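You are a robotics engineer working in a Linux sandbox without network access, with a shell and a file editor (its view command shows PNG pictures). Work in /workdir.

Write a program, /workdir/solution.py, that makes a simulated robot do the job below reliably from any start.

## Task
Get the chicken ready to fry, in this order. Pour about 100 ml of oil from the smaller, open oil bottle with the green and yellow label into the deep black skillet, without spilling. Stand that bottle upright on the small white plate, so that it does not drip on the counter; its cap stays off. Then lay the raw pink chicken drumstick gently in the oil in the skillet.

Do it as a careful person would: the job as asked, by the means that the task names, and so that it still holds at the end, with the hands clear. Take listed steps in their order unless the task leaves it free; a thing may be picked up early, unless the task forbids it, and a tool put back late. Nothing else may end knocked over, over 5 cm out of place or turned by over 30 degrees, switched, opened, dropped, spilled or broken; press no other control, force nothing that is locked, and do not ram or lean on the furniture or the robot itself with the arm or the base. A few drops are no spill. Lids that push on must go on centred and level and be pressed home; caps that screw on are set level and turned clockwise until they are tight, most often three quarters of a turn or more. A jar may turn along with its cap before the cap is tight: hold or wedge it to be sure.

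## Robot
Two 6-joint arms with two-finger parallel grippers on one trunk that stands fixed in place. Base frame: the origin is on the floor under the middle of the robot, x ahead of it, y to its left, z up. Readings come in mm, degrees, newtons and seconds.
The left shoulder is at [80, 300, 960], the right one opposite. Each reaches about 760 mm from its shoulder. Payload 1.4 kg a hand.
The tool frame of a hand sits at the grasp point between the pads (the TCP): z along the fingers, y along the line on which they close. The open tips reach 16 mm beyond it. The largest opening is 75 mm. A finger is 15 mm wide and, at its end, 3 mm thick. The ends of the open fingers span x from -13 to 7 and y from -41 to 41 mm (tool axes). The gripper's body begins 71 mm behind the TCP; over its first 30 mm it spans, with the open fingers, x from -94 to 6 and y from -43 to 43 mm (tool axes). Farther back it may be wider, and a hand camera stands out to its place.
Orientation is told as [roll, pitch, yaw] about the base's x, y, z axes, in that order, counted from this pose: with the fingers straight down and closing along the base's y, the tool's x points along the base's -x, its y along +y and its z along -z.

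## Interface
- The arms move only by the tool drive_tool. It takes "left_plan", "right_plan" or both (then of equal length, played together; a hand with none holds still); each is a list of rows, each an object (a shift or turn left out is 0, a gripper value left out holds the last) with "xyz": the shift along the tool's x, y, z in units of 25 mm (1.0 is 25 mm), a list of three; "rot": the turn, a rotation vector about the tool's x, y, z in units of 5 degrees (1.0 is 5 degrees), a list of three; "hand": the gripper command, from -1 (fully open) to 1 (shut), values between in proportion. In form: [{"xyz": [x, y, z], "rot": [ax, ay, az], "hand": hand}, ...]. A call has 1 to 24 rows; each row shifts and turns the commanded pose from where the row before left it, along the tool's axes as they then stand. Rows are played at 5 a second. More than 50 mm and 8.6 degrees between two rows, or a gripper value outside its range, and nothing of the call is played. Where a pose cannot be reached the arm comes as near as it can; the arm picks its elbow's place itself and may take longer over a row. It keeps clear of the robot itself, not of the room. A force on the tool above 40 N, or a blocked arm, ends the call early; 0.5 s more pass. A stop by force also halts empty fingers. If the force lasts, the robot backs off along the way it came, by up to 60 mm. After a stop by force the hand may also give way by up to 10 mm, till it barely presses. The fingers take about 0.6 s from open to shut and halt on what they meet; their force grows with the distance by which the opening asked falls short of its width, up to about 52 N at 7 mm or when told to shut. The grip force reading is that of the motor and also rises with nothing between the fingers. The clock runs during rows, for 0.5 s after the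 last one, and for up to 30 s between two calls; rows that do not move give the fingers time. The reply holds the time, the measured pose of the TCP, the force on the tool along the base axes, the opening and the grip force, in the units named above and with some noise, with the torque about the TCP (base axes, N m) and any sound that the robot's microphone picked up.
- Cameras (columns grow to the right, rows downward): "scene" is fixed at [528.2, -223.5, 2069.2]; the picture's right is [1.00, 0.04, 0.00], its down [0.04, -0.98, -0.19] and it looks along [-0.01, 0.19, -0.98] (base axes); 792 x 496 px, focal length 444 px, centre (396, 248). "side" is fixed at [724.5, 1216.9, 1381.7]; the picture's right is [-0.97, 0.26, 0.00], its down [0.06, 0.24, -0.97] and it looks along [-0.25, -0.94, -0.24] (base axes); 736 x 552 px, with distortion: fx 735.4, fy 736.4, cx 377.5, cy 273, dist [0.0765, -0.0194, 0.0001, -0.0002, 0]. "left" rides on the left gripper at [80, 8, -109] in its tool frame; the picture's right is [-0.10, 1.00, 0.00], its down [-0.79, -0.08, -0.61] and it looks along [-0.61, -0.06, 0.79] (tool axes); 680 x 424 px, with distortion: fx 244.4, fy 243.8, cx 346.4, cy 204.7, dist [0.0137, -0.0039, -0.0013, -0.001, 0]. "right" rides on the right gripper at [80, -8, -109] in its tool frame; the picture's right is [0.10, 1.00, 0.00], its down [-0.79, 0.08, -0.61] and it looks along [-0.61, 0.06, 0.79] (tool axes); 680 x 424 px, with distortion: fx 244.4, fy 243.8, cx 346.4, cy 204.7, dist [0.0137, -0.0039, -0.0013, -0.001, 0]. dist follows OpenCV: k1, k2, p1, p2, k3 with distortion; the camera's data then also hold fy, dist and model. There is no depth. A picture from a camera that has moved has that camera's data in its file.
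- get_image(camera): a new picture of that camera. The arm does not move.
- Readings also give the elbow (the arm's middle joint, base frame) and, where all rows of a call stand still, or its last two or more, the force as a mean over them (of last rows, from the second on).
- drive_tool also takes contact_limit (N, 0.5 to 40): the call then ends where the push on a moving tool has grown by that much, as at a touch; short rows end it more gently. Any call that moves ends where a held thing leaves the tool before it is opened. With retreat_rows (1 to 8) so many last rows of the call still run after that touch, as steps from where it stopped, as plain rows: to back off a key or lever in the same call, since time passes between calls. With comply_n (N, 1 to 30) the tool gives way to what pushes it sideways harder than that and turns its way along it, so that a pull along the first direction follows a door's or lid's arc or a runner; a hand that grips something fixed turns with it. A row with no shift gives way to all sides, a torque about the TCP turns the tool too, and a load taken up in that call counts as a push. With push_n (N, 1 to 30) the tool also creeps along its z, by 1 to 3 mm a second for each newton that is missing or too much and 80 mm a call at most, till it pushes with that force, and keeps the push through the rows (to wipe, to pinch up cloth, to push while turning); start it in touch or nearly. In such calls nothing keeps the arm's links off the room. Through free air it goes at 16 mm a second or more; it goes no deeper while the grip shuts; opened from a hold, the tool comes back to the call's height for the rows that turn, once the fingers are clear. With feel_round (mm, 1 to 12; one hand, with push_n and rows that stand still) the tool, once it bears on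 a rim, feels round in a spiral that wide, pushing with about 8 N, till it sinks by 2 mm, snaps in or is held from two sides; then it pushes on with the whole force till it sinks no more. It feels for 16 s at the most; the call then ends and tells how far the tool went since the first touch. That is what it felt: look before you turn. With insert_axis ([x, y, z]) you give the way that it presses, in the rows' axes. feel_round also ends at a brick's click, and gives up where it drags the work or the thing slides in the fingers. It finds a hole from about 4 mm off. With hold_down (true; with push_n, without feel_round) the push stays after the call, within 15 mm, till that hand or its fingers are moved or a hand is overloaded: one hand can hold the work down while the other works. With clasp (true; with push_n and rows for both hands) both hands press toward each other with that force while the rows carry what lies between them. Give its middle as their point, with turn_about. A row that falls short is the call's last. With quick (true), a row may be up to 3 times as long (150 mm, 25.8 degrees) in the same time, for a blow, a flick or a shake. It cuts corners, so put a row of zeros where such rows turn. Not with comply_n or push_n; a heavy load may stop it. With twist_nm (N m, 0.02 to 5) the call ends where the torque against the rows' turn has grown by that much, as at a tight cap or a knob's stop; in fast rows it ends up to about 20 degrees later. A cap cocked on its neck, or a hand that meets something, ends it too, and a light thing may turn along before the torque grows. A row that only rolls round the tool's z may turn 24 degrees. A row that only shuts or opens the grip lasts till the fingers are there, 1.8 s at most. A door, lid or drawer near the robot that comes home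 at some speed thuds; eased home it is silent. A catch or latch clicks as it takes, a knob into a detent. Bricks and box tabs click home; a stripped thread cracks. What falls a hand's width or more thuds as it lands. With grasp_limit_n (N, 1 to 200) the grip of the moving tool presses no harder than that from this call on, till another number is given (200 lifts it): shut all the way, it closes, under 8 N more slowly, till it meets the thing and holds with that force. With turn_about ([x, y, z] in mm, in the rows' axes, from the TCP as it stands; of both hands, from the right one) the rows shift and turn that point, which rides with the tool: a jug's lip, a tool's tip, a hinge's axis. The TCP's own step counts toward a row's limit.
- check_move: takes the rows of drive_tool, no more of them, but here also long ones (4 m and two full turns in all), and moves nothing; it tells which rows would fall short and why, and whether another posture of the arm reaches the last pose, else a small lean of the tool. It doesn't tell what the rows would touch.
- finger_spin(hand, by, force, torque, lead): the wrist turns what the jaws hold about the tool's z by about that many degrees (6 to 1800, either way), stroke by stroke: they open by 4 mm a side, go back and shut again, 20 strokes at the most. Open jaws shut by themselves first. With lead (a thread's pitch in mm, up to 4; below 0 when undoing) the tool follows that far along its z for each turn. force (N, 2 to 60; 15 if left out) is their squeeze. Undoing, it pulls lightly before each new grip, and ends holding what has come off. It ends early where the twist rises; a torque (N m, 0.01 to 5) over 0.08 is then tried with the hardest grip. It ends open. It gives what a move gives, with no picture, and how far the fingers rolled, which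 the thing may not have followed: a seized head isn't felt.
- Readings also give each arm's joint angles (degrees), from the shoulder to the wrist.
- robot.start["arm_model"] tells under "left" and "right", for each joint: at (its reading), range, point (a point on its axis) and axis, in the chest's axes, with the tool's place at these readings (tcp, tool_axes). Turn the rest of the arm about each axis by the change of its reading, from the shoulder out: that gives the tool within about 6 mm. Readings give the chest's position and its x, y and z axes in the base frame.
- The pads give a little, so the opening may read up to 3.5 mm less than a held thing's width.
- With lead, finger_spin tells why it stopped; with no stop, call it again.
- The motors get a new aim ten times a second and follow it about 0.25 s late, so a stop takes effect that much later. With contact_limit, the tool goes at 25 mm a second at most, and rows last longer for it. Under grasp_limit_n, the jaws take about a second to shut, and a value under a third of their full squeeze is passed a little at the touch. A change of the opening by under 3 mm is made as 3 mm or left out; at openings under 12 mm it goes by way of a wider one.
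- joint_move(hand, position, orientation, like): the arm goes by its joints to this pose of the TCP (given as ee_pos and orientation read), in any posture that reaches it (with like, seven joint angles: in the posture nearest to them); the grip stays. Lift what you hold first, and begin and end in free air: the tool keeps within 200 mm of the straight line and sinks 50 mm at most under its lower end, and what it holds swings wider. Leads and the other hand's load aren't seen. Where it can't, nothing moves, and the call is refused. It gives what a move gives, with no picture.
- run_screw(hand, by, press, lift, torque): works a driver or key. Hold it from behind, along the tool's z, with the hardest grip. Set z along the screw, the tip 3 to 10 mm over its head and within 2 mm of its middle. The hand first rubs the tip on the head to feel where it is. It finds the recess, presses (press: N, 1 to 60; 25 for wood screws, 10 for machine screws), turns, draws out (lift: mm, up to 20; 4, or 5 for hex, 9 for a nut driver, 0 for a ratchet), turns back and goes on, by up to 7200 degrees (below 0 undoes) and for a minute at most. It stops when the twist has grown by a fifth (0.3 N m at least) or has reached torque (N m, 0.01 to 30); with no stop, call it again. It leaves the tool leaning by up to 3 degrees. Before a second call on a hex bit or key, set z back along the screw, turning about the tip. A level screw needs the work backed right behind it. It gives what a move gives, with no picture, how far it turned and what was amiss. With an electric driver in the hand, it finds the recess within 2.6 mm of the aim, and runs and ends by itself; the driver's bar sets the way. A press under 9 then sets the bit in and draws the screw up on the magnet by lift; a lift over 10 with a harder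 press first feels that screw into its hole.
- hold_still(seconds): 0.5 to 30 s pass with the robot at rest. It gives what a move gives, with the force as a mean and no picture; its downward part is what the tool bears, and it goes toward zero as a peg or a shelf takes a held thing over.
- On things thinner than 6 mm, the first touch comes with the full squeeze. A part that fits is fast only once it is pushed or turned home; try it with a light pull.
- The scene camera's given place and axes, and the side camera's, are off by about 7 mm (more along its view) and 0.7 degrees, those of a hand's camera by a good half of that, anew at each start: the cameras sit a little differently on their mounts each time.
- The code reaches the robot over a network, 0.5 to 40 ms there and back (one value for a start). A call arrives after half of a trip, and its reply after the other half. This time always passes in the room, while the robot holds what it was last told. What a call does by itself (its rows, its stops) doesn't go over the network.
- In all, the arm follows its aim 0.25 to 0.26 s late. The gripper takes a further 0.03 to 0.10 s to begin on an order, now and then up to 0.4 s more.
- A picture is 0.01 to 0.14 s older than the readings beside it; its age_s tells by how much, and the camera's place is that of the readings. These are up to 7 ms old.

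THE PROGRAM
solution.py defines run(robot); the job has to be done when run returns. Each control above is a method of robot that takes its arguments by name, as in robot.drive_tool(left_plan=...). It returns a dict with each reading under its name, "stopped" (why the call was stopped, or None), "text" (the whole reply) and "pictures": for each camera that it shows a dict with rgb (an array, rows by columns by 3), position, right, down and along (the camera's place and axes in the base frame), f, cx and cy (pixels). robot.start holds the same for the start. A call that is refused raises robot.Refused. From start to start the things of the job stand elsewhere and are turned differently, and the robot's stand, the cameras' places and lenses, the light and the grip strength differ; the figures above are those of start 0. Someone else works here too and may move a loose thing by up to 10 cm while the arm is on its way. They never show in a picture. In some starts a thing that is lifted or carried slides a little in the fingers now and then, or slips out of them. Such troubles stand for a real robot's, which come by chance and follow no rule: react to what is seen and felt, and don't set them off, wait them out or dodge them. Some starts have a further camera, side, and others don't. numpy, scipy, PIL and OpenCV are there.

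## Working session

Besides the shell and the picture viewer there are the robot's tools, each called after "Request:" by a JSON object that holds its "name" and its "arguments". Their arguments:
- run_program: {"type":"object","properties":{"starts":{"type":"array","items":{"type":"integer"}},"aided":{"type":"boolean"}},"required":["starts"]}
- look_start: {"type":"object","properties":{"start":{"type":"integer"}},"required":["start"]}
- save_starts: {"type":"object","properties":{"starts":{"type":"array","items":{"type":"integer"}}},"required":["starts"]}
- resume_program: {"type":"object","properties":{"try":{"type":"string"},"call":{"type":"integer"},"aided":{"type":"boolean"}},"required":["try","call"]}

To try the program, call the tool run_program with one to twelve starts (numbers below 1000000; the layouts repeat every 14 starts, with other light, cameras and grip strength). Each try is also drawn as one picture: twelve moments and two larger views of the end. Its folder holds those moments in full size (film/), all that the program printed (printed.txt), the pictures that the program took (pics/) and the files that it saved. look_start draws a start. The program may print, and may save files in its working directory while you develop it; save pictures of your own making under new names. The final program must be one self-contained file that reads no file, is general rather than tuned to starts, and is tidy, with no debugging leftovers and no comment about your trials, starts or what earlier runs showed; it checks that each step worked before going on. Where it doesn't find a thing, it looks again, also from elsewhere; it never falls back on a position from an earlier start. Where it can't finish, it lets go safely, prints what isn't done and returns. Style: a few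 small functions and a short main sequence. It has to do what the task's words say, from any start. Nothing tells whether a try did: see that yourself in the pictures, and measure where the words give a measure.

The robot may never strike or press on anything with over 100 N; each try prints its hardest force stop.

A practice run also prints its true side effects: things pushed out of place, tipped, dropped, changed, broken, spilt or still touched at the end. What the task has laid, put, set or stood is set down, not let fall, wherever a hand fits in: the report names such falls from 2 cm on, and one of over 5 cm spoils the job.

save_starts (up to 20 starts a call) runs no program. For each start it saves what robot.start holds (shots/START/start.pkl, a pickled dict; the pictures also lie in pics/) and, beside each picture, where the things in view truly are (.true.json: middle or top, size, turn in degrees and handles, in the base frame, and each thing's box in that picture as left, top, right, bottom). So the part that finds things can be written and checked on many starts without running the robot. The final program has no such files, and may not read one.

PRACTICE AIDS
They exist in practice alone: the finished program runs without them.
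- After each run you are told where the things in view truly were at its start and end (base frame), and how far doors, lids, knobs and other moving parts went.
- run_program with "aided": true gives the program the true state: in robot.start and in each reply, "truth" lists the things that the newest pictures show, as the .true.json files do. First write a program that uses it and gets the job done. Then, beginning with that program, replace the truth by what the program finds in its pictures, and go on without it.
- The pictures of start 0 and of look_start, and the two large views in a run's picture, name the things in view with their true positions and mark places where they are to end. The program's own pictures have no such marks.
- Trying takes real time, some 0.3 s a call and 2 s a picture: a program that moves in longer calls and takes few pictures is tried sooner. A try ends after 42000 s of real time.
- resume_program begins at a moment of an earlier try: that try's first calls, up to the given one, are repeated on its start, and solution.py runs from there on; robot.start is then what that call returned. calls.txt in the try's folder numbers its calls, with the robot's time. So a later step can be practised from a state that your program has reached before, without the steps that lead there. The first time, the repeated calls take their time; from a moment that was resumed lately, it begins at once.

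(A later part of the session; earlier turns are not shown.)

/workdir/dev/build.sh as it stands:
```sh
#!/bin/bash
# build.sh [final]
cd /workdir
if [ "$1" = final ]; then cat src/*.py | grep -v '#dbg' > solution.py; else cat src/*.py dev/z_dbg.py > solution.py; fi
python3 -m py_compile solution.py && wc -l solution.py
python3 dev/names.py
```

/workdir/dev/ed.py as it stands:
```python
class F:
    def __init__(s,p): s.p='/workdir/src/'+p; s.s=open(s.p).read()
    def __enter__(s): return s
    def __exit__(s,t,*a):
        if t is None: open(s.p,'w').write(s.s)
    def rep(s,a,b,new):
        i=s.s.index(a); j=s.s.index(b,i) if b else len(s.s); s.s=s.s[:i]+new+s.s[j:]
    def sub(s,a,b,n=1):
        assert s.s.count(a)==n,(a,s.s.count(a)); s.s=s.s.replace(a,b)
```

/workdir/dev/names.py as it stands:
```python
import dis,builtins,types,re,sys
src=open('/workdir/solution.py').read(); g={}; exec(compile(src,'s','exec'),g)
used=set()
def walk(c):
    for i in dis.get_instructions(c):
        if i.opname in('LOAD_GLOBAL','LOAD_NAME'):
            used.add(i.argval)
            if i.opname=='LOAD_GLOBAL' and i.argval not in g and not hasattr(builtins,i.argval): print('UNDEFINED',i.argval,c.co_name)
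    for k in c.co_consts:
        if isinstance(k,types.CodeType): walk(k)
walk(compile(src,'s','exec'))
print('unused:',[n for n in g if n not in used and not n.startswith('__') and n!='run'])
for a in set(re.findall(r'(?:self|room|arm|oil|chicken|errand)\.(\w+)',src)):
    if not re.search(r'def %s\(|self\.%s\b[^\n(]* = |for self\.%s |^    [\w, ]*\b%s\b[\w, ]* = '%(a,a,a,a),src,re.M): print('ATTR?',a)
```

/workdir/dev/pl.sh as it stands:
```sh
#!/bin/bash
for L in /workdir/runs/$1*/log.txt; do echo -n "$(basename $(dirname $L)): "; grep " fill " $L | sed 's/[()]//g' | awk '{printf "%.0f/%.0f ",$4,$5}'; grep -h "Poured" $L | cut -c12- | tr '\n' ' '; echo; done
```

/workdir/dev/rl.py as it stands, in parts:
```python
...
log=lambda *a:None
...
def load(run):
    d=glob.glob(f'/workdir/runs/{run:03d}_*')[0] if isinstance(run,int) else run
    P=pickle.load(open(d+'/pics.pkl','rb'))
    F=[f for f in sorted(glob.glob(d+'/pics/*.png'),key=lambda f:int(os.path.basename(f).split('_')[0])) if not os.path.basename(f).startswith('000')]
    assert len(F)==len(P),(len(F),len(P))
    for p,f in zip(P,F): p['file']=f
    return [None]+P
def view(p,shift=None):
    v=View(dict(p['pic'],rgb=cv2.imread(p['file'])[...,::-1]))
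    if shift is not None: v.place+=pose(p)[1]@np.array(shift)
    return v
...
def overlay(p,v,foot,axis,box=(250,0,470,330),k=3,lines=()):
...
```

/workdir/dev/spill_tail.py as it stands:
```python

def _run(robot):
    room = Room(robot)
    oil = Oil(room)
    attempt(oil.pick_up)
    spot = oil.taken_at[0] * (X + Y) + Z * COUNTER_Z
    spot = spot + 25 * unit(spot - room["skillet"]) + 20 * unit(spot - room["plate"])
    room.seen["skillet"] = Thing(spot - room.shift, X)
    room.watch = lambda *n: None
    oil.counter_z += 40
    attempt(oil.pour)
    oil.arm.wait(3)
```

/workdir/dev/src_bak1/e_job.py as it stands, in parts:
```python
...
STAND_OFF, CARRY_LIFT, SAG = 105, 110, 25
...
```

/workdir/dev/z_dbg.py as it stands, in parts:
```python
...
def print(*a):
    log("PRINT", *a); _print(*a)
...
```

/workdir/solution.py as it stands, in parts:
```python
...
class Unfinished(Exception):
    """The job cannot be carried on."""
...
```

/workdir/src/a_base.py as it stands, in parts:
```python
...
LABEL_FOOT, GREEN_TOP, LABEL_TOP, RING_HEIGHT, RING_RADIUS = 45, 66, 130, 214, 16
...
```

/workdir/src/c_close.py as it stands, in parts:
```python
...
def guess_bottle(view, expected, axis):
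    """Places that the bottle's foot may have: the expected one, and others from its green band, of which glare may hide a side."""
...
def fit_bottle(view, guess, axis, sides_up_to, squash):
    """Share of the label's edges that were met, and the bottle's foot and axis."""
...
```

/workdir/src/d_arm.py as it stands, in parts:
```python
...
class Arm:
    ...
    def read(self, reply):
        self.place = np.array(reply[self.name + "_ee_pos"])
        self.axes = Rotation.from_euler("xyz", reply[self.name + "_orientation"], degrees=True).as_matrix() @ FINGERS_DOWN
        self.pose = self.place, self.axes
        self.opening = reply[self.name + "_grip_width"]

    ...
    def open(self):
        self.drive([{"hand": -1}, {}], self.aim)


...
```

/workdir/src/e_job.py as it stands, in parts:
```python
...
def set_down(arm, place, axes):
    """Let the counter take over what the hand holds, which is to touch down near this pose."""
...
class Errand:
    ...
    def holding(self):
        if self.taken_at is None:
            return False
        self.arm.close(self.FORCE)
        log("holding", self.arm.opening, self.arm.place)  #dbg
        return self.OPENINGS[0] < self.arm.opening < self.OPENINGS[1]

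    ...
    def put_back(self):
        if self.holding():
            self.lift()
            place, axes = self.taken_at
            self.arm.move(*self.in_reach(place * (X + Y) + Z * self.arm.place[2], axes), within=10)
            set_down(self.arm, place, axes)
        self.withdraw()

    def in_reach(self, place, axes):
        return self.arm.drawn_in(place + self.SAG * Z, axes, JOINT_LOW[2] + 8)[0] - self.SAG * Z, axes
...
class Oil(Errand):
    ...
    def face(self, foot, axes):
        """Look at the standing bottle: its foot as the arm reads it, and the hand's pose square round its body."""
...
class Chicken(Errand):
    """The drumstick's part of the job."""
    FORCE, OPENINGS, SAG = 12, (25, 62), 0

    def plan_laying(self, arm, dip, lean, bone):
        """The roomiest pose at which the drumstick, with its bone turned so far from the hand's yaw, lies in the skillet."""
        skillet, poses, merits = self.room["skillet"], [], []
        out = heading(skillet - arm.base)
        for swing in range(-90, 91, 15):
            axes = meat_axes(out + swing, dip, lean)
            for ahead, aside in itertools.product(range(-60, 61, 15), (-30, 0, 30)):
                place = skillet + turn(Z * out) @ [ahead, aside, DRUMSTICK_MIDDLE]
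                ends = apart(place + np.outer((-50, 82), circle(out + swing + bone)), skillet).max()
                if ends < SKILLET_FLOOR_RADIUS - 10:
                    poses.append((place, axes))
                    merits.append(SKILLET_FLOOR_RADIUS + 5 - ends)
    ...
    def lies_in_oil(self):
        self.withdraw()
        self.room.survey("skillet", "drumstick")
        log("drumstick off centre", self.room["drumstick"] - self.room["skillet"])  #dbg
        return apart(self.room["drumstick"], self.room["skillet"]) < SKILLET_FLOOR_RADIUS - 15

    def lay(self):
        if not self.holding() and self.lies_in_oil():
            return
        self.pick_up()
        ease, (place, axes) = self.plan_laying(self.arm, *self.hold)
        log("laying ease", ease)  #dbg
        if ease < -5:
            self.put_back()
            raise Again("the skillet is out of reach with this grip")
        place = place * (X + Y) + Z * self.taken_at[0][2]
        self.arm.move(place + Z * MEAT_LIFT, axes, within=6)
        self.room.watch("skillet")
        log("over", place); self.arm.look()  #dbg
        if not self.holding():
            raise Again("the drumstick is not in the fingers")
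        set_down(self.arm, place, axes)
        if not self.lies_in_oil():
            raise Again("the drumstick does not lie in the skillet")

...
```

```bash
cd /workdir && PYTHONPATH=dev python3 - <<'EOF'
from ed import F
with F('e_job.py') as f:
    f.sub('''    FORCE, OPENINGS, SAG = 12, (25, 62), 0
''','''    FORCE, OPENINGS, SAG = 12, (25, 62), 0

    def __init__(self, room):
        super().__init__(room)
        self.laid = False
''')
    f.sub('''        if not self.holding() and self.lies_in_oil():
            return
''','''        if not self.holding() and self.lies_in_oil():
            if self.laid:
                return
            raise Unfinished("it fell into the skillet instead of being laid there")
''')
    f.sub('''        set_down(self.arm, place, axes)
        if not self.lies_in_oil():
''','''        set_down(self.arm, place, axes)
        self.laid = True
        if not self.lies_in_oil():
''')
EOF
dev/build.sh && cat dev/spill_tail.py >> solution.py && python3 -m py_compile solution.py; dev/pl.sh 021 | awk '{print $1,$7}'
```

```text
1128 solution.py
unused: []
021_start0: 395/-5
021_start10: 397/-5
021_start12: 347/2
021_start13: 391/2
021_start2: 327/-6
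021_start5: 339/-6
021_start6: 397/2
021_start7: 424/-5
021_start9: 317/-6
```

Request:
{"name": "run_program", "arguments": {"starts": [101,102,106,109,113,117,7,12], "aided": true}}

```text
start 101: the program ran to its end; ended at 111 s after 110 calls; force stops 0; side effects: spilled 98 ml or g; oil is still touched; something was spilt; picture: runs/023_start101/film.png
truly, at the start (base frame, mm): oil bottle middle [515.0, -179.0, 1031.0], turned 0.0 degrees; deep skillet middle [641.0, -11.0, 962.0], turned 0.0 degrees; side plate middle [519.0, -363.0, 925.0], turned 89.0 degrees; chicken drumstick middle [482.0, 287.0, 938.0], turned 0.0 degrees; chicken tray middle [500.0, 330.0, 929.0], turned 90.0 degrees; biscuit middle [398.0, 535.0, 931.0]; biscuit middle [517.0, 531.0, 931.0]; right pan cupboard drawer middle [537.0, 320.0, 783.0], slid to 0.0 (shut 0.0, open 360.0); lid middle [500.0, -700.0, 991.0], turned 0.0 degrees; biscuit middle [398.0, 630.0, 931.0]; sour cream tub middle [500.0, -700.0, 954.0], turned 0.0 degrees; right baking cupboard drawer middle [537.0, -458.0, 783.0], slid to 0.0 (shut 0.0, open 360.0); biscuit middle [514.0, 628.0, 931.0]; baking sheet middle [462.0, 678.0, 926.0], turned -1.0 degrees; biscuit middle [396.0, 726.0, 931.0]
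truly, at the end (base frame, mm): oil bottle middle [474.0, -47.0, 1182.0], turned -11.0 degrees; deep skillet middle [641.0, -11.0, 962.0], turned 0.0 degrees; side plate middle [519.0, -363.0, 925.0], turned 89.0 degrees; chicken drumstick middle [482.0, 287.0, 938.0], turned 0.0 degrees; chicken tray middle [500.0, 330.0, 929.0], turned 90.0 degrees; biscuit middle [398.0, 535.0, 931.0]; biscuit middle [517.0, 531.0, 931.0]; biscuit middle [398.0, 630.0, 931.0]; left baking cupboard drawer middle [537.0, -83.0, 783.0], slid to 0.0 (shut 0.0, open 360.0); biscuit middle [514.0, 628.0, 931.0]; right pan cupboard drawer middle [537.0, 320.0, 783.0], slid to 0.0 (shut 0.0, open 360.0); baking sheet middle [462.0, 678.0, 926.0], turned -1.0 degrees; biscuit middle [396.0, 726.0, 931.0]
truly, parts that move: right pan cupboard drawer slides from 0 (shut) to 360 (open) mm: 0 at the start, 0 to 0 on the way, 0 at the end; right baking cupboard drawer slides from 0 (shut) to 360 (open) mm: 0 at the start, 0 to 0 on the way, 0 at the end; left baking cupboard drawer slides from 0 (shut) to 360 (open) mm: 0 at the start, 0 to 0 on the way, 0 at the end
pick_up: the hand camera shows no upright bottle
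Poured about 100 ml.

start 102: the program ran to its end; ended at 167 s after 145 calls; force stops 0; side effects: oil is still touched; picture: runs/023_start102/film.png
truly, at the start (base frame, mm): oil bottle middle [672.0, -153.0, 1031.0], turned -18.0 degrees; deep skillet middle [691.0, 39.0, 962.0], turned 0.0 degrees; side plate middle [530.0, -381.0, 925.0], turned 142.0 degrees; chicken drumstick middle [532.0, 337.0, 938.0], turned 0.0 degrees; chicken tray middle [550.0, 380.0, 929.0], turned 90.0 degrees; right pan cupboard drawer middle [587.0, 370.0, 783.0], slid to 0.0 (shut 0.0, open 360.0); right baking cupboard drawer middle [587.0, -408.0, 783.0], slid to 0.0 (shut 0.0, open 360.0); biscuit middle [448.0, 585.0, 931.0]; biscuit middle [567.0, 581.0, 931.0]; left baking cupboard drawer middle [587.0, -33.0, 783.0], slid to 0.0 (shut 0.0, open 360.0); biscuit middle [448.0, 680.0, 931.0]; sour cream tub middle [550.0, -650.0, 954.0], turned 0.0 degrees; lid middle [550.0, -650.0, 991.0], turned 0.0 degrees
truly, at the end (base frame, mm): oil bottle middle [496.0, 136.0, 1116.0], turned -4.0 degrees; deep skillet middle [691.0, 39.0, 962.0], turned 0.0 degrees; side plate middle [530.0, -381.0, 925.0], turned 142.0 degrees; chicken drumstick middle [532.0, 337.0, 938.0], turned 0.0 degrees; chicken tray middle [550.0, 380.0, 929.0], turned 90.0 degrees; biscuit middle [448.0, 585.0, 931.0]; left baking cupboard drawer middle [587.0, -33.0, 783.0], slid to 0.0 (shut 0.0, open 360.0); right pan cupboard drawer middle [587.0, 370.0, 783.0], slid to 0.0 (shut 0.0, open 360.0); biscuit middle [567.0, 581.0, 931.0]; biscuit middle [448.0, 680.0, 931.0]
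truly, parts that move: right pan cupboard drawer slides from 0 (shut) to 360 (open) mm: 0 at the start, 0 to 0 on the way, 0 at the end; right baking cupboard drawer slides from 0 (shut) to 360 (open) mm: 0 at the start, 0 to 0 on the way, 0 at the end; left baking cupboard drawer slides from 0 (shut) to 360 (open) mm: 0 at the start, 0 to 0 on the way, 0 at the end
pour: the bottle does not sit in the fingers as it was gripped
Poured about 100 ml.

start 106: the program ran to its end; ended at 104 s after 109 calls; force stops 0; side effects: spilled 87 ml or g; oil is still touched; something was spilt; picture: runs/023_start106/film.png
truly, at the start (base frame, mm): oil bottle middle [565.0, -79.0, 1031.0], turned 0.0 degrees; deep skillet middle [691.0, 89.0, 962.0], turned 0.0 degrees; side plate middle [532.0, -345.0, 925.0], turned 28.0 degrees; chicken drumstick middle [532.0, 387.0, 938.0], turned 0.0 degrees; chicken tray middle [550.0, 430.0, 929.0], turned 90.0 degrees; right baking cupboard drawer middle [587.0, -358.0, 783.0], slid to 0.0 (shut 0.0, open 360.0); right pan cupboard drawer middle [587.0, 420.0, 783.0], slid to 0.0 (shut 0.0, open 360.0); biscuit middle [448.0, 635.0, 931.0]; sour cream tub middle [550.0, -600.0, 954.0], turned 0.0 degrees; lid middle [550.0, -600.0, 991.0], turned 0.0 degrees; left baking cupboard drawer middle [587.0, 17.0, 783.0], slid to 0.0 (shut 0.0, open 360.0); biscuit middle [567.0, 631.0, 931.0]
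truly, at the end (base frame, mm): oil bottle middle [500.0, 45.0, 1180.0], turned 14.0 degrees; deep skillet middle [691.0, 89.0, 962.0], turned 0.0 degrees; side plate middle [532.0, -345.0, 925.0], turned 28.0 degrees; chicken drumstick middle [532.0, 387.0, 938.0], turned 0.0 degrees; chicken tray middle [550.0, 430.0, 929.0], turned 90.0 degrees; biscuit middle [448.0, 635.0, 931.0]; left baking cupboard drawer middle [587.0, 17.0, 783.0], slid to 0.0 (shut 0.0, open 360.0)
truly, parts that move: right baking cupboard drawer slides from 0 (shut) to 360 (open) mm: 0 at the start, 0 to 0 on the way, 0 at the end; right pan cupboard drawer slides from 0 (shut) to 360 (open) mm: 0 at the start, 0 to 0 on the way, 0 at the end; left baking cupboard drawer slides from 0 (shut) to 360 (open) mm: 0 at the start, 0 to 0 on the way, 0 at the end
Poured about 96 ml.

start 109: the program ran to its end; ended at 88 s after 87 calls; force stops 0; side effects: spilled 96 ml or g; oil is still touched; something was spilt; picture: runs/023_start109/film.png
truly, at the start (base frame, mm): oil bottle middle [561.0, 309.0, 1031.0], turned 45.0 degrees; deep skillet middle [531.0, 516.0, 962.0], turned 45.0 degrees; side plate middle [705.0, 144.0, 925.0], turned -116.0 degrees; chicken drumstick middle [209.0, 614.0, 938.0], turned 45.0 degrees; chicken tray middle [191.0, 658.0, 929.0], turned 135.0 degrees; right pan cupboard drawer middle [224.0, 677.0, 783.0], slid to 0.0 (shut 0.0, open 360.0); left baking cupboard drawer middle [509.0, 392.0, 783.0], slid to 0.0 (shut 0.0, open 360.0); biscuit middle [-26.0, 730.0, 931.0]; biscuit middle [61.0, 811.0, 931.0]
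truly, at the end (base frame, mm): oil bottle middle [558.0, 163.0, 1182.0], turned 19.0 degrees; deep skillet middle [531.0, 516.0, 962.0], turned 45.0 degrees; side plate middle [705.0, 144.0, 925.0], turned -116.0 degrees; chicken drumstick middle [209.0, 614.0, 938.0], turned 45.0 degrees
truly, parts that move: right pan cupboard drawer slides from 0 (shut) to 360 (open) mm: 0 at the start, 0 to 0 on the way, 0 at the end; left baking cupboard drawer slides from 0 (shut) to 360 (open) mm: 0 at the start, 0 to 0 on the way, 0 at the end; right baking cupboard drawer slides from 0 (shut) to 360 (open) mm: 0 at the start, 0 to 0 on the way, 0 at the end
Poured about 93 ml.

start 113: the program ran to its end; ended at 94 s after 101 calls; force stops 0; side effects: spilled 101 ml or g; oil is still touched; something was spilt; picture: runs/023_start113/film.png
truly, at the start (base frame, mm): oil bottle middle [525.0, -205.0, 1031.0], turned -9.0 degrees; deep skillet middle [641.0, -11.0, 962.0], turned 0.0 degrees; side plate middle [482.0, -403.0, 925.0], turned -167.0 degrees; chicken drumstick middle [482.0, 287.0, 938.0], turned 0.0 degrees; chicken tray middle [500.0, 330.0, 929.0], turned 90.0 degrees; biscuit middle [398.0, 535.0, 931.0]; biscuit middle [517.0, 531.0, 931.0]; right pan cupboard drawer middle [537.0, 320.0, 783.0], slid to 0.0 (shut 0.0, open 360.0); lid middle [500.0, -700.0, 991.0], turned 0.0 degrees; biscuit middle [398.0, 630.0, 931.0]; sour cream tub middle [500.0, -700.0, 954.0], turned 0.0 degrees; right baking cupboard drawer middle [537.0, -458.0, 783.0], slid to 0.0 (shut 0.0, open 360.0); biscuit middle [514.0, 628.0, 931.0]; baking sheet middle [462.0, 678.0, 926.0], turned -1.0 degrees
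truly, at the end (base frame, mm): oil bottle middle [501.0, -73.0, 1184.0], turned 0.0 degrees; deep skillet middle [641.0, -11.0, 962.0], turned 0.0 degrees; side plate middle [482.0, -403.0, 925.0], turned -167.0 degrees; chicken drumstick middle [482.0, 287.0, 938.0], turned 0.0 degrees; chicken tray middle [500.0, 330.0, 929.0], turned 90.0 degrees; biscuit middle [398.0, 535.0, 931.0]; biscuit middle [517.0, 531.0, 931.0]; biscuit middle [398.0, 630.0, 931.0]; left baking cupboard drawer middle [537.0, -83.0, 783.0], slid to 0.0 (shut 0.0, open 360.0); biscuit middle [514.0, 628.0, 931.0]; right pan cupboard drawer middle [537.0, 320.0, 783.0], slid to 0.0 (shut 0.0, open 360.0); baking sheet middle [462.0, 678.0, 926.0], turned -1.0 degrees; biscuit middle [396.0, 726.0, 931.0]
truly, parts that move: right pan cupboard drawer slides from 0 (shut) to 360 (open) mm: 0 at the start, 0 to 0 on the way, 0 at the end; right baking cupboard drawer slides from 0 (shut) to 360 (open) mm: 0 at the start, 0 to 0 on the way, 0 at the end; left baking cupboard drawer slides from 0 (shut) to 360 (open) mm: 0 at the start, 0 to 0 on the way, 0 at the end
Poured about 107 ml.

start 117: the program ran to its end; ended at 99 s after 93 calls; force stops 0; side effects: spilled 101 ml or g; oil is still touched; something was spilt; picture: runs/023_start117/film.png
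truly, at the start (base frame, mm): oil bottle middle [565.0, -79.0, 1031.0], turned 0.0 degrees; deep skillet middle [691.0, 89.0, 962.0], turned 0.0 degrees; side plate middle [536.0, -260.0, 925.0], turned 112.0 degrees; chicken drumstick middle [532.0, 387.0, 938.0], turned 0.0 degrees; chicken tray middle [550.0, 430.0, 929.0], turned 90.0 degrees; right baking cupboard drawer middle [587.0, -358.0, 783.0], slid to 0.0 (shut 0.0, open 360.0); right pan cupboard drawer middle [587.0, 420.0, 783.0], slid to 0.0 (shut 0.0, open 360.0); biscuit middle [448.0, 635.0, 931.0]; sour cream tub middle [550.0, -600.0, 954.0], turned 0.0 degrees; left baking cupboard drawer middle [587.0, 17.0, 783.0], slid to 0.0 (shut 0.0, open 360.0); biscuit middle [567.0, 631.0, 931.0]
truly, at the end (base frame, mm): oil bottle middle [502.0, 41.0, 1189.0], turned 12.0 degrees; deep skillet middle [691.0, 89.0, 962.0], turned 0.0 degrees; side plate middle [536.0, -260.0, 925.0], turned 112.0 degrees; chicken drumstick middle [532.0, 387.0, 938.0], turned 0.0 degrees; chicken tray middle [550.0, 430.0, 929.0], turned 90.0 degrees; biscuit middle [448.0, 635.0, 931.0]; left baking cupboard drawer middle [587.0, 17.0, 783.0], slid to 0.0 (shut 0.0, open 360.0)
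truly, parts that move: right baking cupboard drawer slides from 0 (shut) to 360 (open) mm: 0 at the start, 0 to 0 on the way, 0 at the end; right pan cupboard drawer slides from 0 (shut) to 360 (open) mm: 0 at the start, 0 to 0 on the way, 0 at the end; left baking cupboard drawer slides from 0 (shut) to 360 (open) mm: 0 at the start, 0 to 0 on the way, 0 at the end
Poured about 95 ml.

start 7: the program ran to its end; ended at 99 s after 107 calls; force stops 0; side effects: spilled 95 ml or g; oil is still touched; something was spilt; picture: runs/023_start7/film.png
truly, at the start (base frame, mm): oil bottle middle [474.0, -198.0, 1031.0], turned 84.0 degrees; deep skillet middle [691.0, 39.0, 962.0], turned 0.0 degrees; side plate middle [530.0, -391.0, 925.0], turned -6.0 degrees; chicken drumstick middle [532.0, 337.0, 938.0], turned 0.0 degrees; chicken tray middle [550.0, 380.0, 929.0], turned 90.0 degrees; right pan cupboard drawer middle [587.0, 370.0, 783.0], slid to 0.0 (shut 0.0, open 360.0); right baking cupboard drawer middle [587.0, -408.0, 783.0], slid to 0.0 (shut 0.0, open 360.0); biscuit middle [448.0, 585.0, 931.0]; biscuit middle [567.0, 581.0, 931.0]; left baking cupboard drawer middle [587.0, -33.0, 783.0], slid to 0.0 (shut 0.0, open 360.0); biscuit middle [448.0, 680.0, 931.0]; sour cream tub middle [550.0, -650.0, 954.0], turned 0.0 degrees; lid middle [550.0, -650.0, 991.0], turned 0.0 degrees
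truly, at the end (base frame, mm): oil bottle middle [419.0, -66.0, 1186.0], turned 98.0 degrees; deep skillet middle [691.0, 39.0, 962.0], turned 0.0 degrees; side plate middle [530.0, -391.0, 925.0], turned -6.0 degrees; chicken drumstick middle [532.0, 337.0, 938.0], turned 0.0 degrees; chicken tray middle [550.0, 380.0, 929.0], turned 90.0 degrees; biscuit middle [448.0, 585.0, 931.0]; biscuit middle [567.0, 581.0, 931.0]; left baking cupboard drawer middle [587.0, -33.0, 783.0], slid to 0.0 (shut 0.0, open 360.0); biscuit middle [448.0, 680.0, 931.0]
truly, parts that move: right pan cupboard drawer slides from 0 (shut) to 360 (open) mm: 0 at the start, 0 to 0 on the way, 0 at the end; right baking cupboard drawer slides from 0 (shut) to 360 (open) mm: 0 at the start, 0 to 0 on the way, 0 at the end; left baking cupboard drawer slides from 0 (shut) to 360 (open) mm: 0 at the start, 0 to 0 on the way, 0 at the end
Poured about 96 ml.

start 12: the program ran to its end; ended at 92 s after 89 calls; force stops 0; side effects: spilled 110 ml or g; oil is still touched; something was spilt; picture: runs/023_start12/film.png
truly, at the start (base frame, mm): oil bottle middle [309.0, -561.0, 1031.0], turned -45.0 degrees; deep skillet middle [516.0, -531.0, 962.0], turned -45.0 degrees; side plate middle [128.0, -650.0, 925.0], turned 103.0 degrees; chicken drumstick middle [614.0, -209.0, 938.0], turned -45.0 degrees; left baking cupboard drawer middle [392.0, -509.0, 783.0], slid to 0.0 (shut 0.0, open 360.0); wooden spoon middle [382.0, -877.0, 923.0], turned 138.0 degrees; potato masher middle [297.0, -948.0, 945.0], turned 131.0 degrees
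truly, at the end (base frame, mm): oil bottle middle [405.0, -477.0, 1185.0], turned -45.0 degrees; deep skillet middle [516.0, -531.0, 962.0], turned -45.0 degrees; side plate middle [128.0, -650.0, 925.0], turned 103.0 degrees; chicken drumstick middle [614.0, -209.0, 938.0], turned -45.0 degrees; left baking cupboard drawer middle [392.0, -509.0, 783.0], slid to 0.0 (shut 0.0, open 360.0)
truly, parts that move: left baking cupboard drawer slides from 0 (shut) to 360 (open) mm: 0 at the start, 0 to 0 on the way, 0 at the end
Poured about 106 ml.
```

```bash
cd /workdir && dev/build.sh final; for s in 101 102; do echo == $s; grep -v "watch" runs/023_start$s/log.txt | cut -c1-170 | head -36; done; dev/pl.sh 023 | cut -c1-330; cat dev/mont.py | head -20; ls runs/023_start101/pics | head -12
```

```text
1071 solution.py
unused: []
== 101
  10.6 p1 approach right (0 0) 41.4
  15.2 p4 camera 96.7 [1.2 -0.5 -3.4]
  15.2 p4 met 80.7
  15.2 p4 face [517.6 -176.9 917.9] [-1.1 -2.8 100.0] [421.1 -200.9 1060.8] [1.2 -0.5 -3.4]
  17.2 p5 met 80.1
  17.2 p5 face [517.6 -179.8 916.5] [0.8 -1.2 100.0] [458.5 -193.6 1028.3] [1.2 -0.5 -3.4]
  19.2 p6 met 55.0
  19.2 p6 PRINT pick_up: the hand camera shows no upright bottle
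  27.7 p7 approach right (20 0) 40.9
  32.6 p10 met 86.7
  32.6 p10 face [516.2 -177.4 916.1] [0.2 -2.5 100.0] [429.6 -239.1 1057.1] [1.2 -0.5 -3.4]
  35.5 p11 met 78.9
  35.5 p11 face [516.8 -179.3 915.5] [1.5 0.5 100.0] [468.2 -214.0 1025.8] [1.2 -0.5 -3.4]
  37.6 p12 met 75.9
  37.6 p12 face [516.4 -178.9 915.3] [2.1 1.3 100.0] [488.9 -199.2 1024.1] [1.2 -0.5 -3.4]
  42.0 p12 holding 65.9 [514.9 -179.4 1024.2]
  47.8 p12 holding 65.9 [514.4 -189.0 1125.5]
  50.3 p12 pouring right (-1 0 0 170) 22.7
  61.9 p13 met 80.3
  61.9 p13 held ([-3.1 -1.1 3.6] [-90.5 -0.8 -42.5] 70.1) 65.9 [474.2 -48.0 1141.4]
  61.9 p13 fill 328.1 -41.2 -0.5 24.3 0.0 0
  64.9 p14 met 81.1
  64.9 p14 held ([-2.9 -1.2 4.0] [-90.5 -0.7 -42.6] 74.2) 65.9 [475.1 -48.3 1136.9]
  64.9 p14 fill 328.4 -30.2 -0.8 25.2 0.0 0
  68.0 p15 met 80.3
  68.0 p15 held ([-3.1 -1.3 3.9] [-90.4 -0.7 -42.7] 78.0) 65.9 [475.0 -47.8 1134.0]
  68.0 p15 fill 327.2 -20.5 -0.9 24.2 0.0 0
  71.0 p16 met 80.3
  71.0 p16 held ([-3.1 -1.0 3.9] [-90.4 -0.8 -42.8] 82.3) 65.9 [475.2 -48.0 1133.8]
  71.0 p16 fill 317.7 -10.0 -0.8 20.7 0.0 0
  73.6 p17 met 81.1
  73.6 p17 held ([-3.1 -0.9 4.2] [-90.4 -0.7 -42.7] 83.7) 65.9 [476.3 -47.5 1134.0]
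  73.6 p17 fill 317.4 -6.5 -0.8 19.7 0.0 0
  76.0 p18 met 84.1
  76.0 p18 held ([-3.3 -1.2 8.7] [-92.1 -0.4 -38.9] 83.1) 65.9 [476.3 -47.5 1133.8]
  76.0 p18 fill 331.8 -6.2 -0.7 17.9 317.9 0
== 102
  16.1 p1 approach right (0 0) 49.2
  22.7 p5 camera 100.0 [-3.3 0.1 -4.1]
  22.7 p5 met 95.8
  22.7 p5 face [674.1 -147.5 925.4] [-4.6 -3.2 99.8] [568.3 -178.5 1057.5] [-3.3 0.1 -4.1]
  26.2 p6 met 78.9
  26.2 p6 face [672.4 -149.7 924.2] [-1.4 -2.0 100.0] [611.5 -164.3 1033.9] [-3.3 0.1 -4.1]
  28.3 p7 met 81.3
  28.3 p7 face [673.0 -151.6 923.6] [-1.2 -2.1 100.0] [636.0 -159.9 1032.7] [-3.3 0.1 -4.1]
  29.1 p8 met 78.9
  29.1 p8 face [672.8 -153.3 923.5] [-0.7 -1.7 100.0] [638.5 -161.0 1032.9] [-3.3 0.1 -4.1]
  30.0 p9 met 82.5
  30.0 p9 face [672.6 -152.8 923.4] [-0.7 -1.6 100.0] [640.2 -163.2 1032.2] [-3.3 0.1 -4.1]
  34.0 p9 holding 67.0 [668.7 -155.6 1034.1]
  40.0 p9 holding 65.3 [655.1 -169.3 1141.4]
  41.7 p9 pouring right (-1 0 0 170) 22.7
  53.2 p10 met 55.0
  53.2 p10 held None 65.6 [659.5 -25.4 1142.0]
  53.2 p11 met 55.0
  53.2 p11 held None 65.6 [659.5 -25.4 1142.0]
  53.2 p12 met 55.0
  53.2 p12 held None 65.6 [659.5 -25.4 1142.0]
  59.2 p12 PRINT pour: the bottle does not sit in the fingers as it was gripped
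  60.8 p12 holding 65.6 [607.9 -46.0 1181.0]
  73.4 p12 down [10.6 4.0 42.4] [-0.0 0.0 -4.0]
  86.7 p13 approach right (20 0) 48.1
  92.7 p14 met 82.5
  92.7 p14 face [646.7 -155.8 925.3] [-2.6 -0.6 100.0] [561.1 -213.6 1058.6] [-3.3 0.1 -4.1]
  94.6 p15 met 81.3
  94.6 p15 face [646.4 -155.9 924.0] [-0.8 -0.6 100.0] [594.0 -190.0 1035.1] [-3.3 0.1 -4.1]
  95.8 p16 met 81.3
  95.8 p16 face [646.0 -156.7 923.3] [-0.5 -0.2 100.0] [617.2 -176.4 1034.7] [-3.3 0.1 -4.1]
 100.0 p16 holding 65.1 [643.1 -159.3 1034.4]
 104.2 p16 pouring right (-1 0 0 170) 22.7
 119.0 p17 met 84.8
 119.0 p17 held ([6.2 -0.1 4.9] [-92.7 0.3 -37.5] 68.8) 64.5 [518.7 155.4 1108.3]
 119.0 p17 fill 366.7 -38.8 -0.4 17.3 0.0 0
023_start101: 328/-41 328/-30 327/-20 318/-10 317/-6 332/-6 314/1 315/5 336/6 303/6 290/6 300/5 282/5 283/6 279/6 279/5 261/6 253/7 247/6 252/7 231/6 226/6 216/-10 222/-8 214/-5 PRINT Poured about 100 ml. 
023_start102: 367/-39 366/-28 363/-17 350/-8 344/-7 346/-5 351/2 346/4 346/4 342/5 337/5 329/6 326/5 319/6 310/5 307/6 301/6 292/6 287/6 278/6 274/7 264/6 254/7 251/-8 246/-8 245/-7 PRINT Poured about 100 ml. 
023_start106: 399/-26 416/-23 414/-15 395/-8 398/-6 400/-5 396/2 396/3 397/5 400/5 400/6 391/6 394/6 389/7 387/7 380/7 376/8 374/7 369/7 364/8 356/7 353/9 347/8 340/8 334/8 326/9 317/8 312/-7 303/-8 308/-7 PRINT Poured about 96 ml. 
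023_start109: 299/-36 302/-25 308/-14 287/-9 287/-6 288/-5 286/2 285/4 283/5 270/5 263/5 257/5 250/5 243/5 234/6 229/6 223/6 213/6 205/5 196/6 195/-9 194/-8 195/-6 PRINT Poured about 93 ml. 
023_start113: 316/-36 325/-25 322/-14 310/-8 308/-6 308/-6 321/3 311/4 316/4 310/5 309/5 309/6 305/7 299/6 296/7 292/6 289/8 279/7 271/7 263/7 266/8 259/8 250/9 246/9 232/8 232/10 214/8 204/-8 204/-7 206/-5 PRINT Poured about 107 ml. 
023_start117: 307/-43 301/-32 296/-20 281/-12 278/-7 272/-6 275/-6 269/2 264/4 259/5 241/4 238/5 224/5 211/4 202/5 197/5 180/4 179/-11 175/-9 178/-6 PRINT Poured about 95 ml. 
023_start12: 367/-31 365/-20 340/-12 336/-6 346/-6 345/-6 334/1 338/5 322/5 311/4 305/4 297/4 288/6 274/5 263/4 260/6 256/5 241/6 230/-11 230/-8 232/-6 232/-6 PRINT Poured about 106 ml. 
023_start7: 420/-22 431/-16 417/-9 417/-7 417/-6 426/2 418/4 411/4 421/4 423/4 420/5 420/6 425/6 422/6 422/7 418/8 411/7 407/8 402/8 392/8 390/8 385/8 377/9 375/9 366/10 354/9 354/10 336/9 331/-7 328/-7 326/-7 PRINT Poured about 96 ml. 
import sys,cv2,numpy as np
# usage: mont.py out cols width files...   (file may end with :x0,y0,x1,y1 for a crop)
out,cols,w=sys.argv[1],int(sys.argv[2]),int(sys.argv[3])
ims=[]
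for f in sys.argv[4:]:
    c=None
    if ':' in f: f,c=f.split(':'); c=list(map(int,c.split(',')))
    im=cv2.imread(f)
    if c: im=im[c[1]:c[3],c[0]:c[2]]
    im=cv2.resize(im,(w,int(im.shape[0]*w/im.shape[1])),interpolation=cv2.INTER_AREA if w<im.shape[1] else cv2.INTER_CUBIC)
    p=f.split('/'); lab=(p[1]+' ' if len(p)>2 else '')+p[-1][:-4]
    cv2.putText(im,lab,(2,11),cv2.FONT_HERSHEY_SIMPLEX,0.38,(255,0,255),1)
    ims.append(im)
rows=[]
for i in range(0,len(ims),cols):
    r=ims[i:i+cols]; h=max(a.shape[0] for a in r)
    r=[np.pad(a,((0,h-a.shape[0]),(0,0),(0,0))) for a in r]
    r+= [np.zeros((h,w,3),np.uint8)]*(cols-len(r))
    rows.append(np.hstack(r))
cv2.imwrite(out,np.vstack(rows))
000_left.json
000_left.png
000_right.json
000_right.png
000_scene.json
000_scene.png
000_side.json
000_side.png
007_scene.json
007_scene.png
010_scene.json
010_scene.png
```

```bash
cd /workdir && cat dev/rl.py; a=($(ls runs/023_start101/pics/*right.png | tail -n +2)); b=($(ls runs/023_start102/pics/*right.png| tail -n +2)); python3 dev/mont.py /tmp/m.png 2 680 ${a[1]} ${a[2]} ${b[5]} ${b[11]}
```

```text
"""helpers to replay pictures of runs"""
import pickle,glob,json,os,sys,time,types
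exec(''.join(open(f).read() for f in sorted(glob.glob('/workdir/src/*.py'))))
log=lambda *a:None
np.set_printoptions(precision=1,suppress=True,linewidth=200)
def load(run):
    d=glob.glob(f'/workdir/runs/{run:03d}_*')[0] if isinstance(run,int) else run
    P=pickle.load(open(d+'/pics.pkl','rb'))
    F=[f for f in sorted(glob.glob(d+'/pics/*.png'),key=lambda f:int(os.path.basename(f).split('_')[0])) if not os.path.basename(f).startswith('000')]
    assert len(F)==len(P),(len(F),len(P))
    for p,f in zip(P,F): p['file']=f
    return [None]+P
def view(p,shift=None):
    v=View(dict(p['pic'],rgb=cv2.imread(p['file'])[...,::-1]))
    if shift is not None: v.place+=pose(p)[1]@np.array(shift)
    return v
def pose(p,name=None):
    n=name or p['camera']; r=p['read']
    return np.array(r[n+'_ee_pos']),Rotation.from_euler('xyz',r[n+'_orientation'],degrees=True).as_matrix()@FINGERS_DOWN
def overlay(p,v,foot,axis,box=(250,0,470,330),k=3,lines=()):
    im=cv2.imread(p['file']); im=(255*(im/255.)**0.7).astype(np.uint8)
    im=cv2.resize(im[box[1]:box[3],box[0]:box[2]],None,fx=k,fy=k,interpolation=cv2.INTER_CUBIC)
    side=np.cross(axis,v.place-foot); fr=np.array([np.cross(unit(side),axis),unit(side),axis]); g=np.degrees(np.arccos(35/np.linalg.norm(side)))
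    pts=[35*circle(a)+h*Z for a in (-g,g) for h in range(0,160,3)]+[35*circle(a)+h*Z for a in np.arange(-g,g,6) for h in (LABEL_FOOT,GREEN_TOP,LABEL_TOP)]
    def dots(P,c):
        for u in v.project(P):
            cv2.circle(im,(int(round((u[0]+.5-box[0])*k)),int(round((u[1]+.5-box[1])*k))),1,c,-1)
    dots(foot+np.array(pts)@fr,(0,0,255))
    for L in lines: dots(L,(255,0,0))
    return im
def heldview(p,shift):
    v=view(p,shift); pl,R=pose(p); axis=R@BOTTLE_IN_HAND; ac=R[:,1]
    v.rgb[round(v.project(pl+R@PALM_EDGE)[1]):]=np.nan
    f,a=measure_bottle(v,pl-GRIP_HEIGHT*axis,axis,97,(p['read'][p['camera']+'_grip_width']+2.5)/70)
    return v,f-ac*((f-pl)@ac),unit(a-ac*(a@ac))
def oilline(v,f,a,fill):
    up=unit(Z-a[2]*a); near=np.cross(a,up)*np.sign(np.cross(a,up)@(v.place-f))
    sl=np.tan(np.radians(fill.skew)-np.arcsin(a[2])); h=np.arange(10,170,2.); l=fill.head-bore(233)+sl*(h-233)
    return f+h[:,None]*a+l[:,None]*up+np.sqrt(np.maximum(bore(h)**2-l**2,0))[:,None]*near
```

View /tmp/m.png

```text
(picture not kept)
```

```bash
cd /workdir; cat > dev/t_met.py <<'EOF'
import glob,re,numpy as np
for L in sorted(glob.glob('/workdir/runs/02[1-9]_*/log.txt')):
    ls=open(L).read().splitlines(); face=[];up=[];tilt=[]
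    for a,b in zip(ls,ls[1:]):
        w=a.split()
        if len(w)>3 and w[2]=='met':
            m=round(float(w[3]))
            if ' held (' in b: (up if float(re.search(r'\] ([\d.]+|nan)\)',b).group(1))<30 or 'nan' in b else tilt).append(m)
            elif ' held ' not in b: face.append(m)
    print(L.split('/')[-2],'face',face,'upright',up,'tilted',min(tilt),int(np.median(tilt)))
EOF
python3 dev/t_met.py
cat > dev/t8.py <<'EOF'
exec(open('/workdir/dev/rl.py').read())
P=load('/workdir/runs/023_start101'); p=P[6]; v=view(p,[1.2,-0.5,-3.4])
ims=[]
for g in list(guess_bottle(v,np.array([517.6,-176.9,917.9]),Z))+[np.array([517.6,-179.8,916.5])]:
    m,(f,a)=fit_bottle(v,g,Z,LABEL_TOP,1); print(g,round(m*100),f,a*100); ims.append(overlay(p,v,f,a,box=(270,40,440,260),k=2))
cv2.imwrite('/tmp/m.png',np.hstack(ims[:5]))
EOF
python3 dev/t8.py
```

```text
021_start0 face [87, 93, 86, 81] upright [92] tilted 89 93
021_start10 face [93, 96, 96, 86] upright [99] tilted 88 89
021_start12 face [83, 71, 82, 85, 84] upright [80] tilted 77 82
021_start13 face [92, 93, 89, 91, 90, 78] upright [80] tilted 81 85
021_start2 face [87, 82, 81, 80, 78, 87, 84, 81, 84] upright [89] tilted 82 85
021_start5 face [90, 89, 81, 81, 66] upright [83] tilted 82 89
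021_start6 face [95, 87, 83, 81, 87] upright [85] tilted 91 96
021_start7 face [92, 96, 87, 87, 70] upright [94] tilted 89 92
021_start9 face [89, 83, 80, 76] upright [82] tilted 89 92
022_start101 face [83, 80, 70, 81] upright [89] tilted 86 92
022_start102 face [94, 81, 78, 82, 79, 80, 80] upright [73] tilted 83 86
022_start106 face [98, 94, 78, 83, 64] upright [85] tilted 78 85
022_start109 face [88, 93, 92, 84] upright [92] tilted 73 79
022_start113 face [88, 95, 96, 56, 89, 86, 80] upright [89] tilted 92 95
022_start114 face [90, 87, 85, 85, 86, 89, 81, 75, 87] upright [94] tilted 82 89
022_start117 face [90, 83, 74, 78] upright [88] tilted 83 89
022_start125 face [91, 95, 89, 92, 93, 94, 89, 82, 78] upright [89] tilted 92 94
023_start101 face [81, 80, 55, 87, 79, 76] upright [] tilted 79 80
023_start102 face [96, 79, 81, 79, 82, 82, 81, 81] upright [] tilted 80 85
023_start106 face [98, 94, 80, 79] upright [] tilted 74 78
023_start109 face [90, 93, 95] upright [] tilted 77 92
023_start113 face [89, 93, 92] upright [] tilted 78 86
023_start117 face [89, 86, 81, 78] upright [] tilted 78 86
023_start12 face [78, 74, 81, 87] upright [] tilted 78 86
023_start7 face [94, 96, 87, 85] upright [] tilted 94 98
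[ 517.6 -176.9  917.9] 52 [ 526.6 -182.1  923.2] [-16.4   2.3  98.6]
[ 516.7 -179.6  917. ] 53 [ 527.  -182.1  923.3] [-16.7   2.3  98.6]
[ 518.5 -179.4  916.8] 51 [ 526.3 -182.2  923.1] [-16.2   2.3  98.7]
[ 518.2 -178.7  916.8] 51 [ 526.5 -182.4  923.1] [-16.3   2.5  98.6]
[ 517.6 -179.8  916.5] 52 [ 526.1 -182.2  923. ] [-16.2   2.3  98.7]
```

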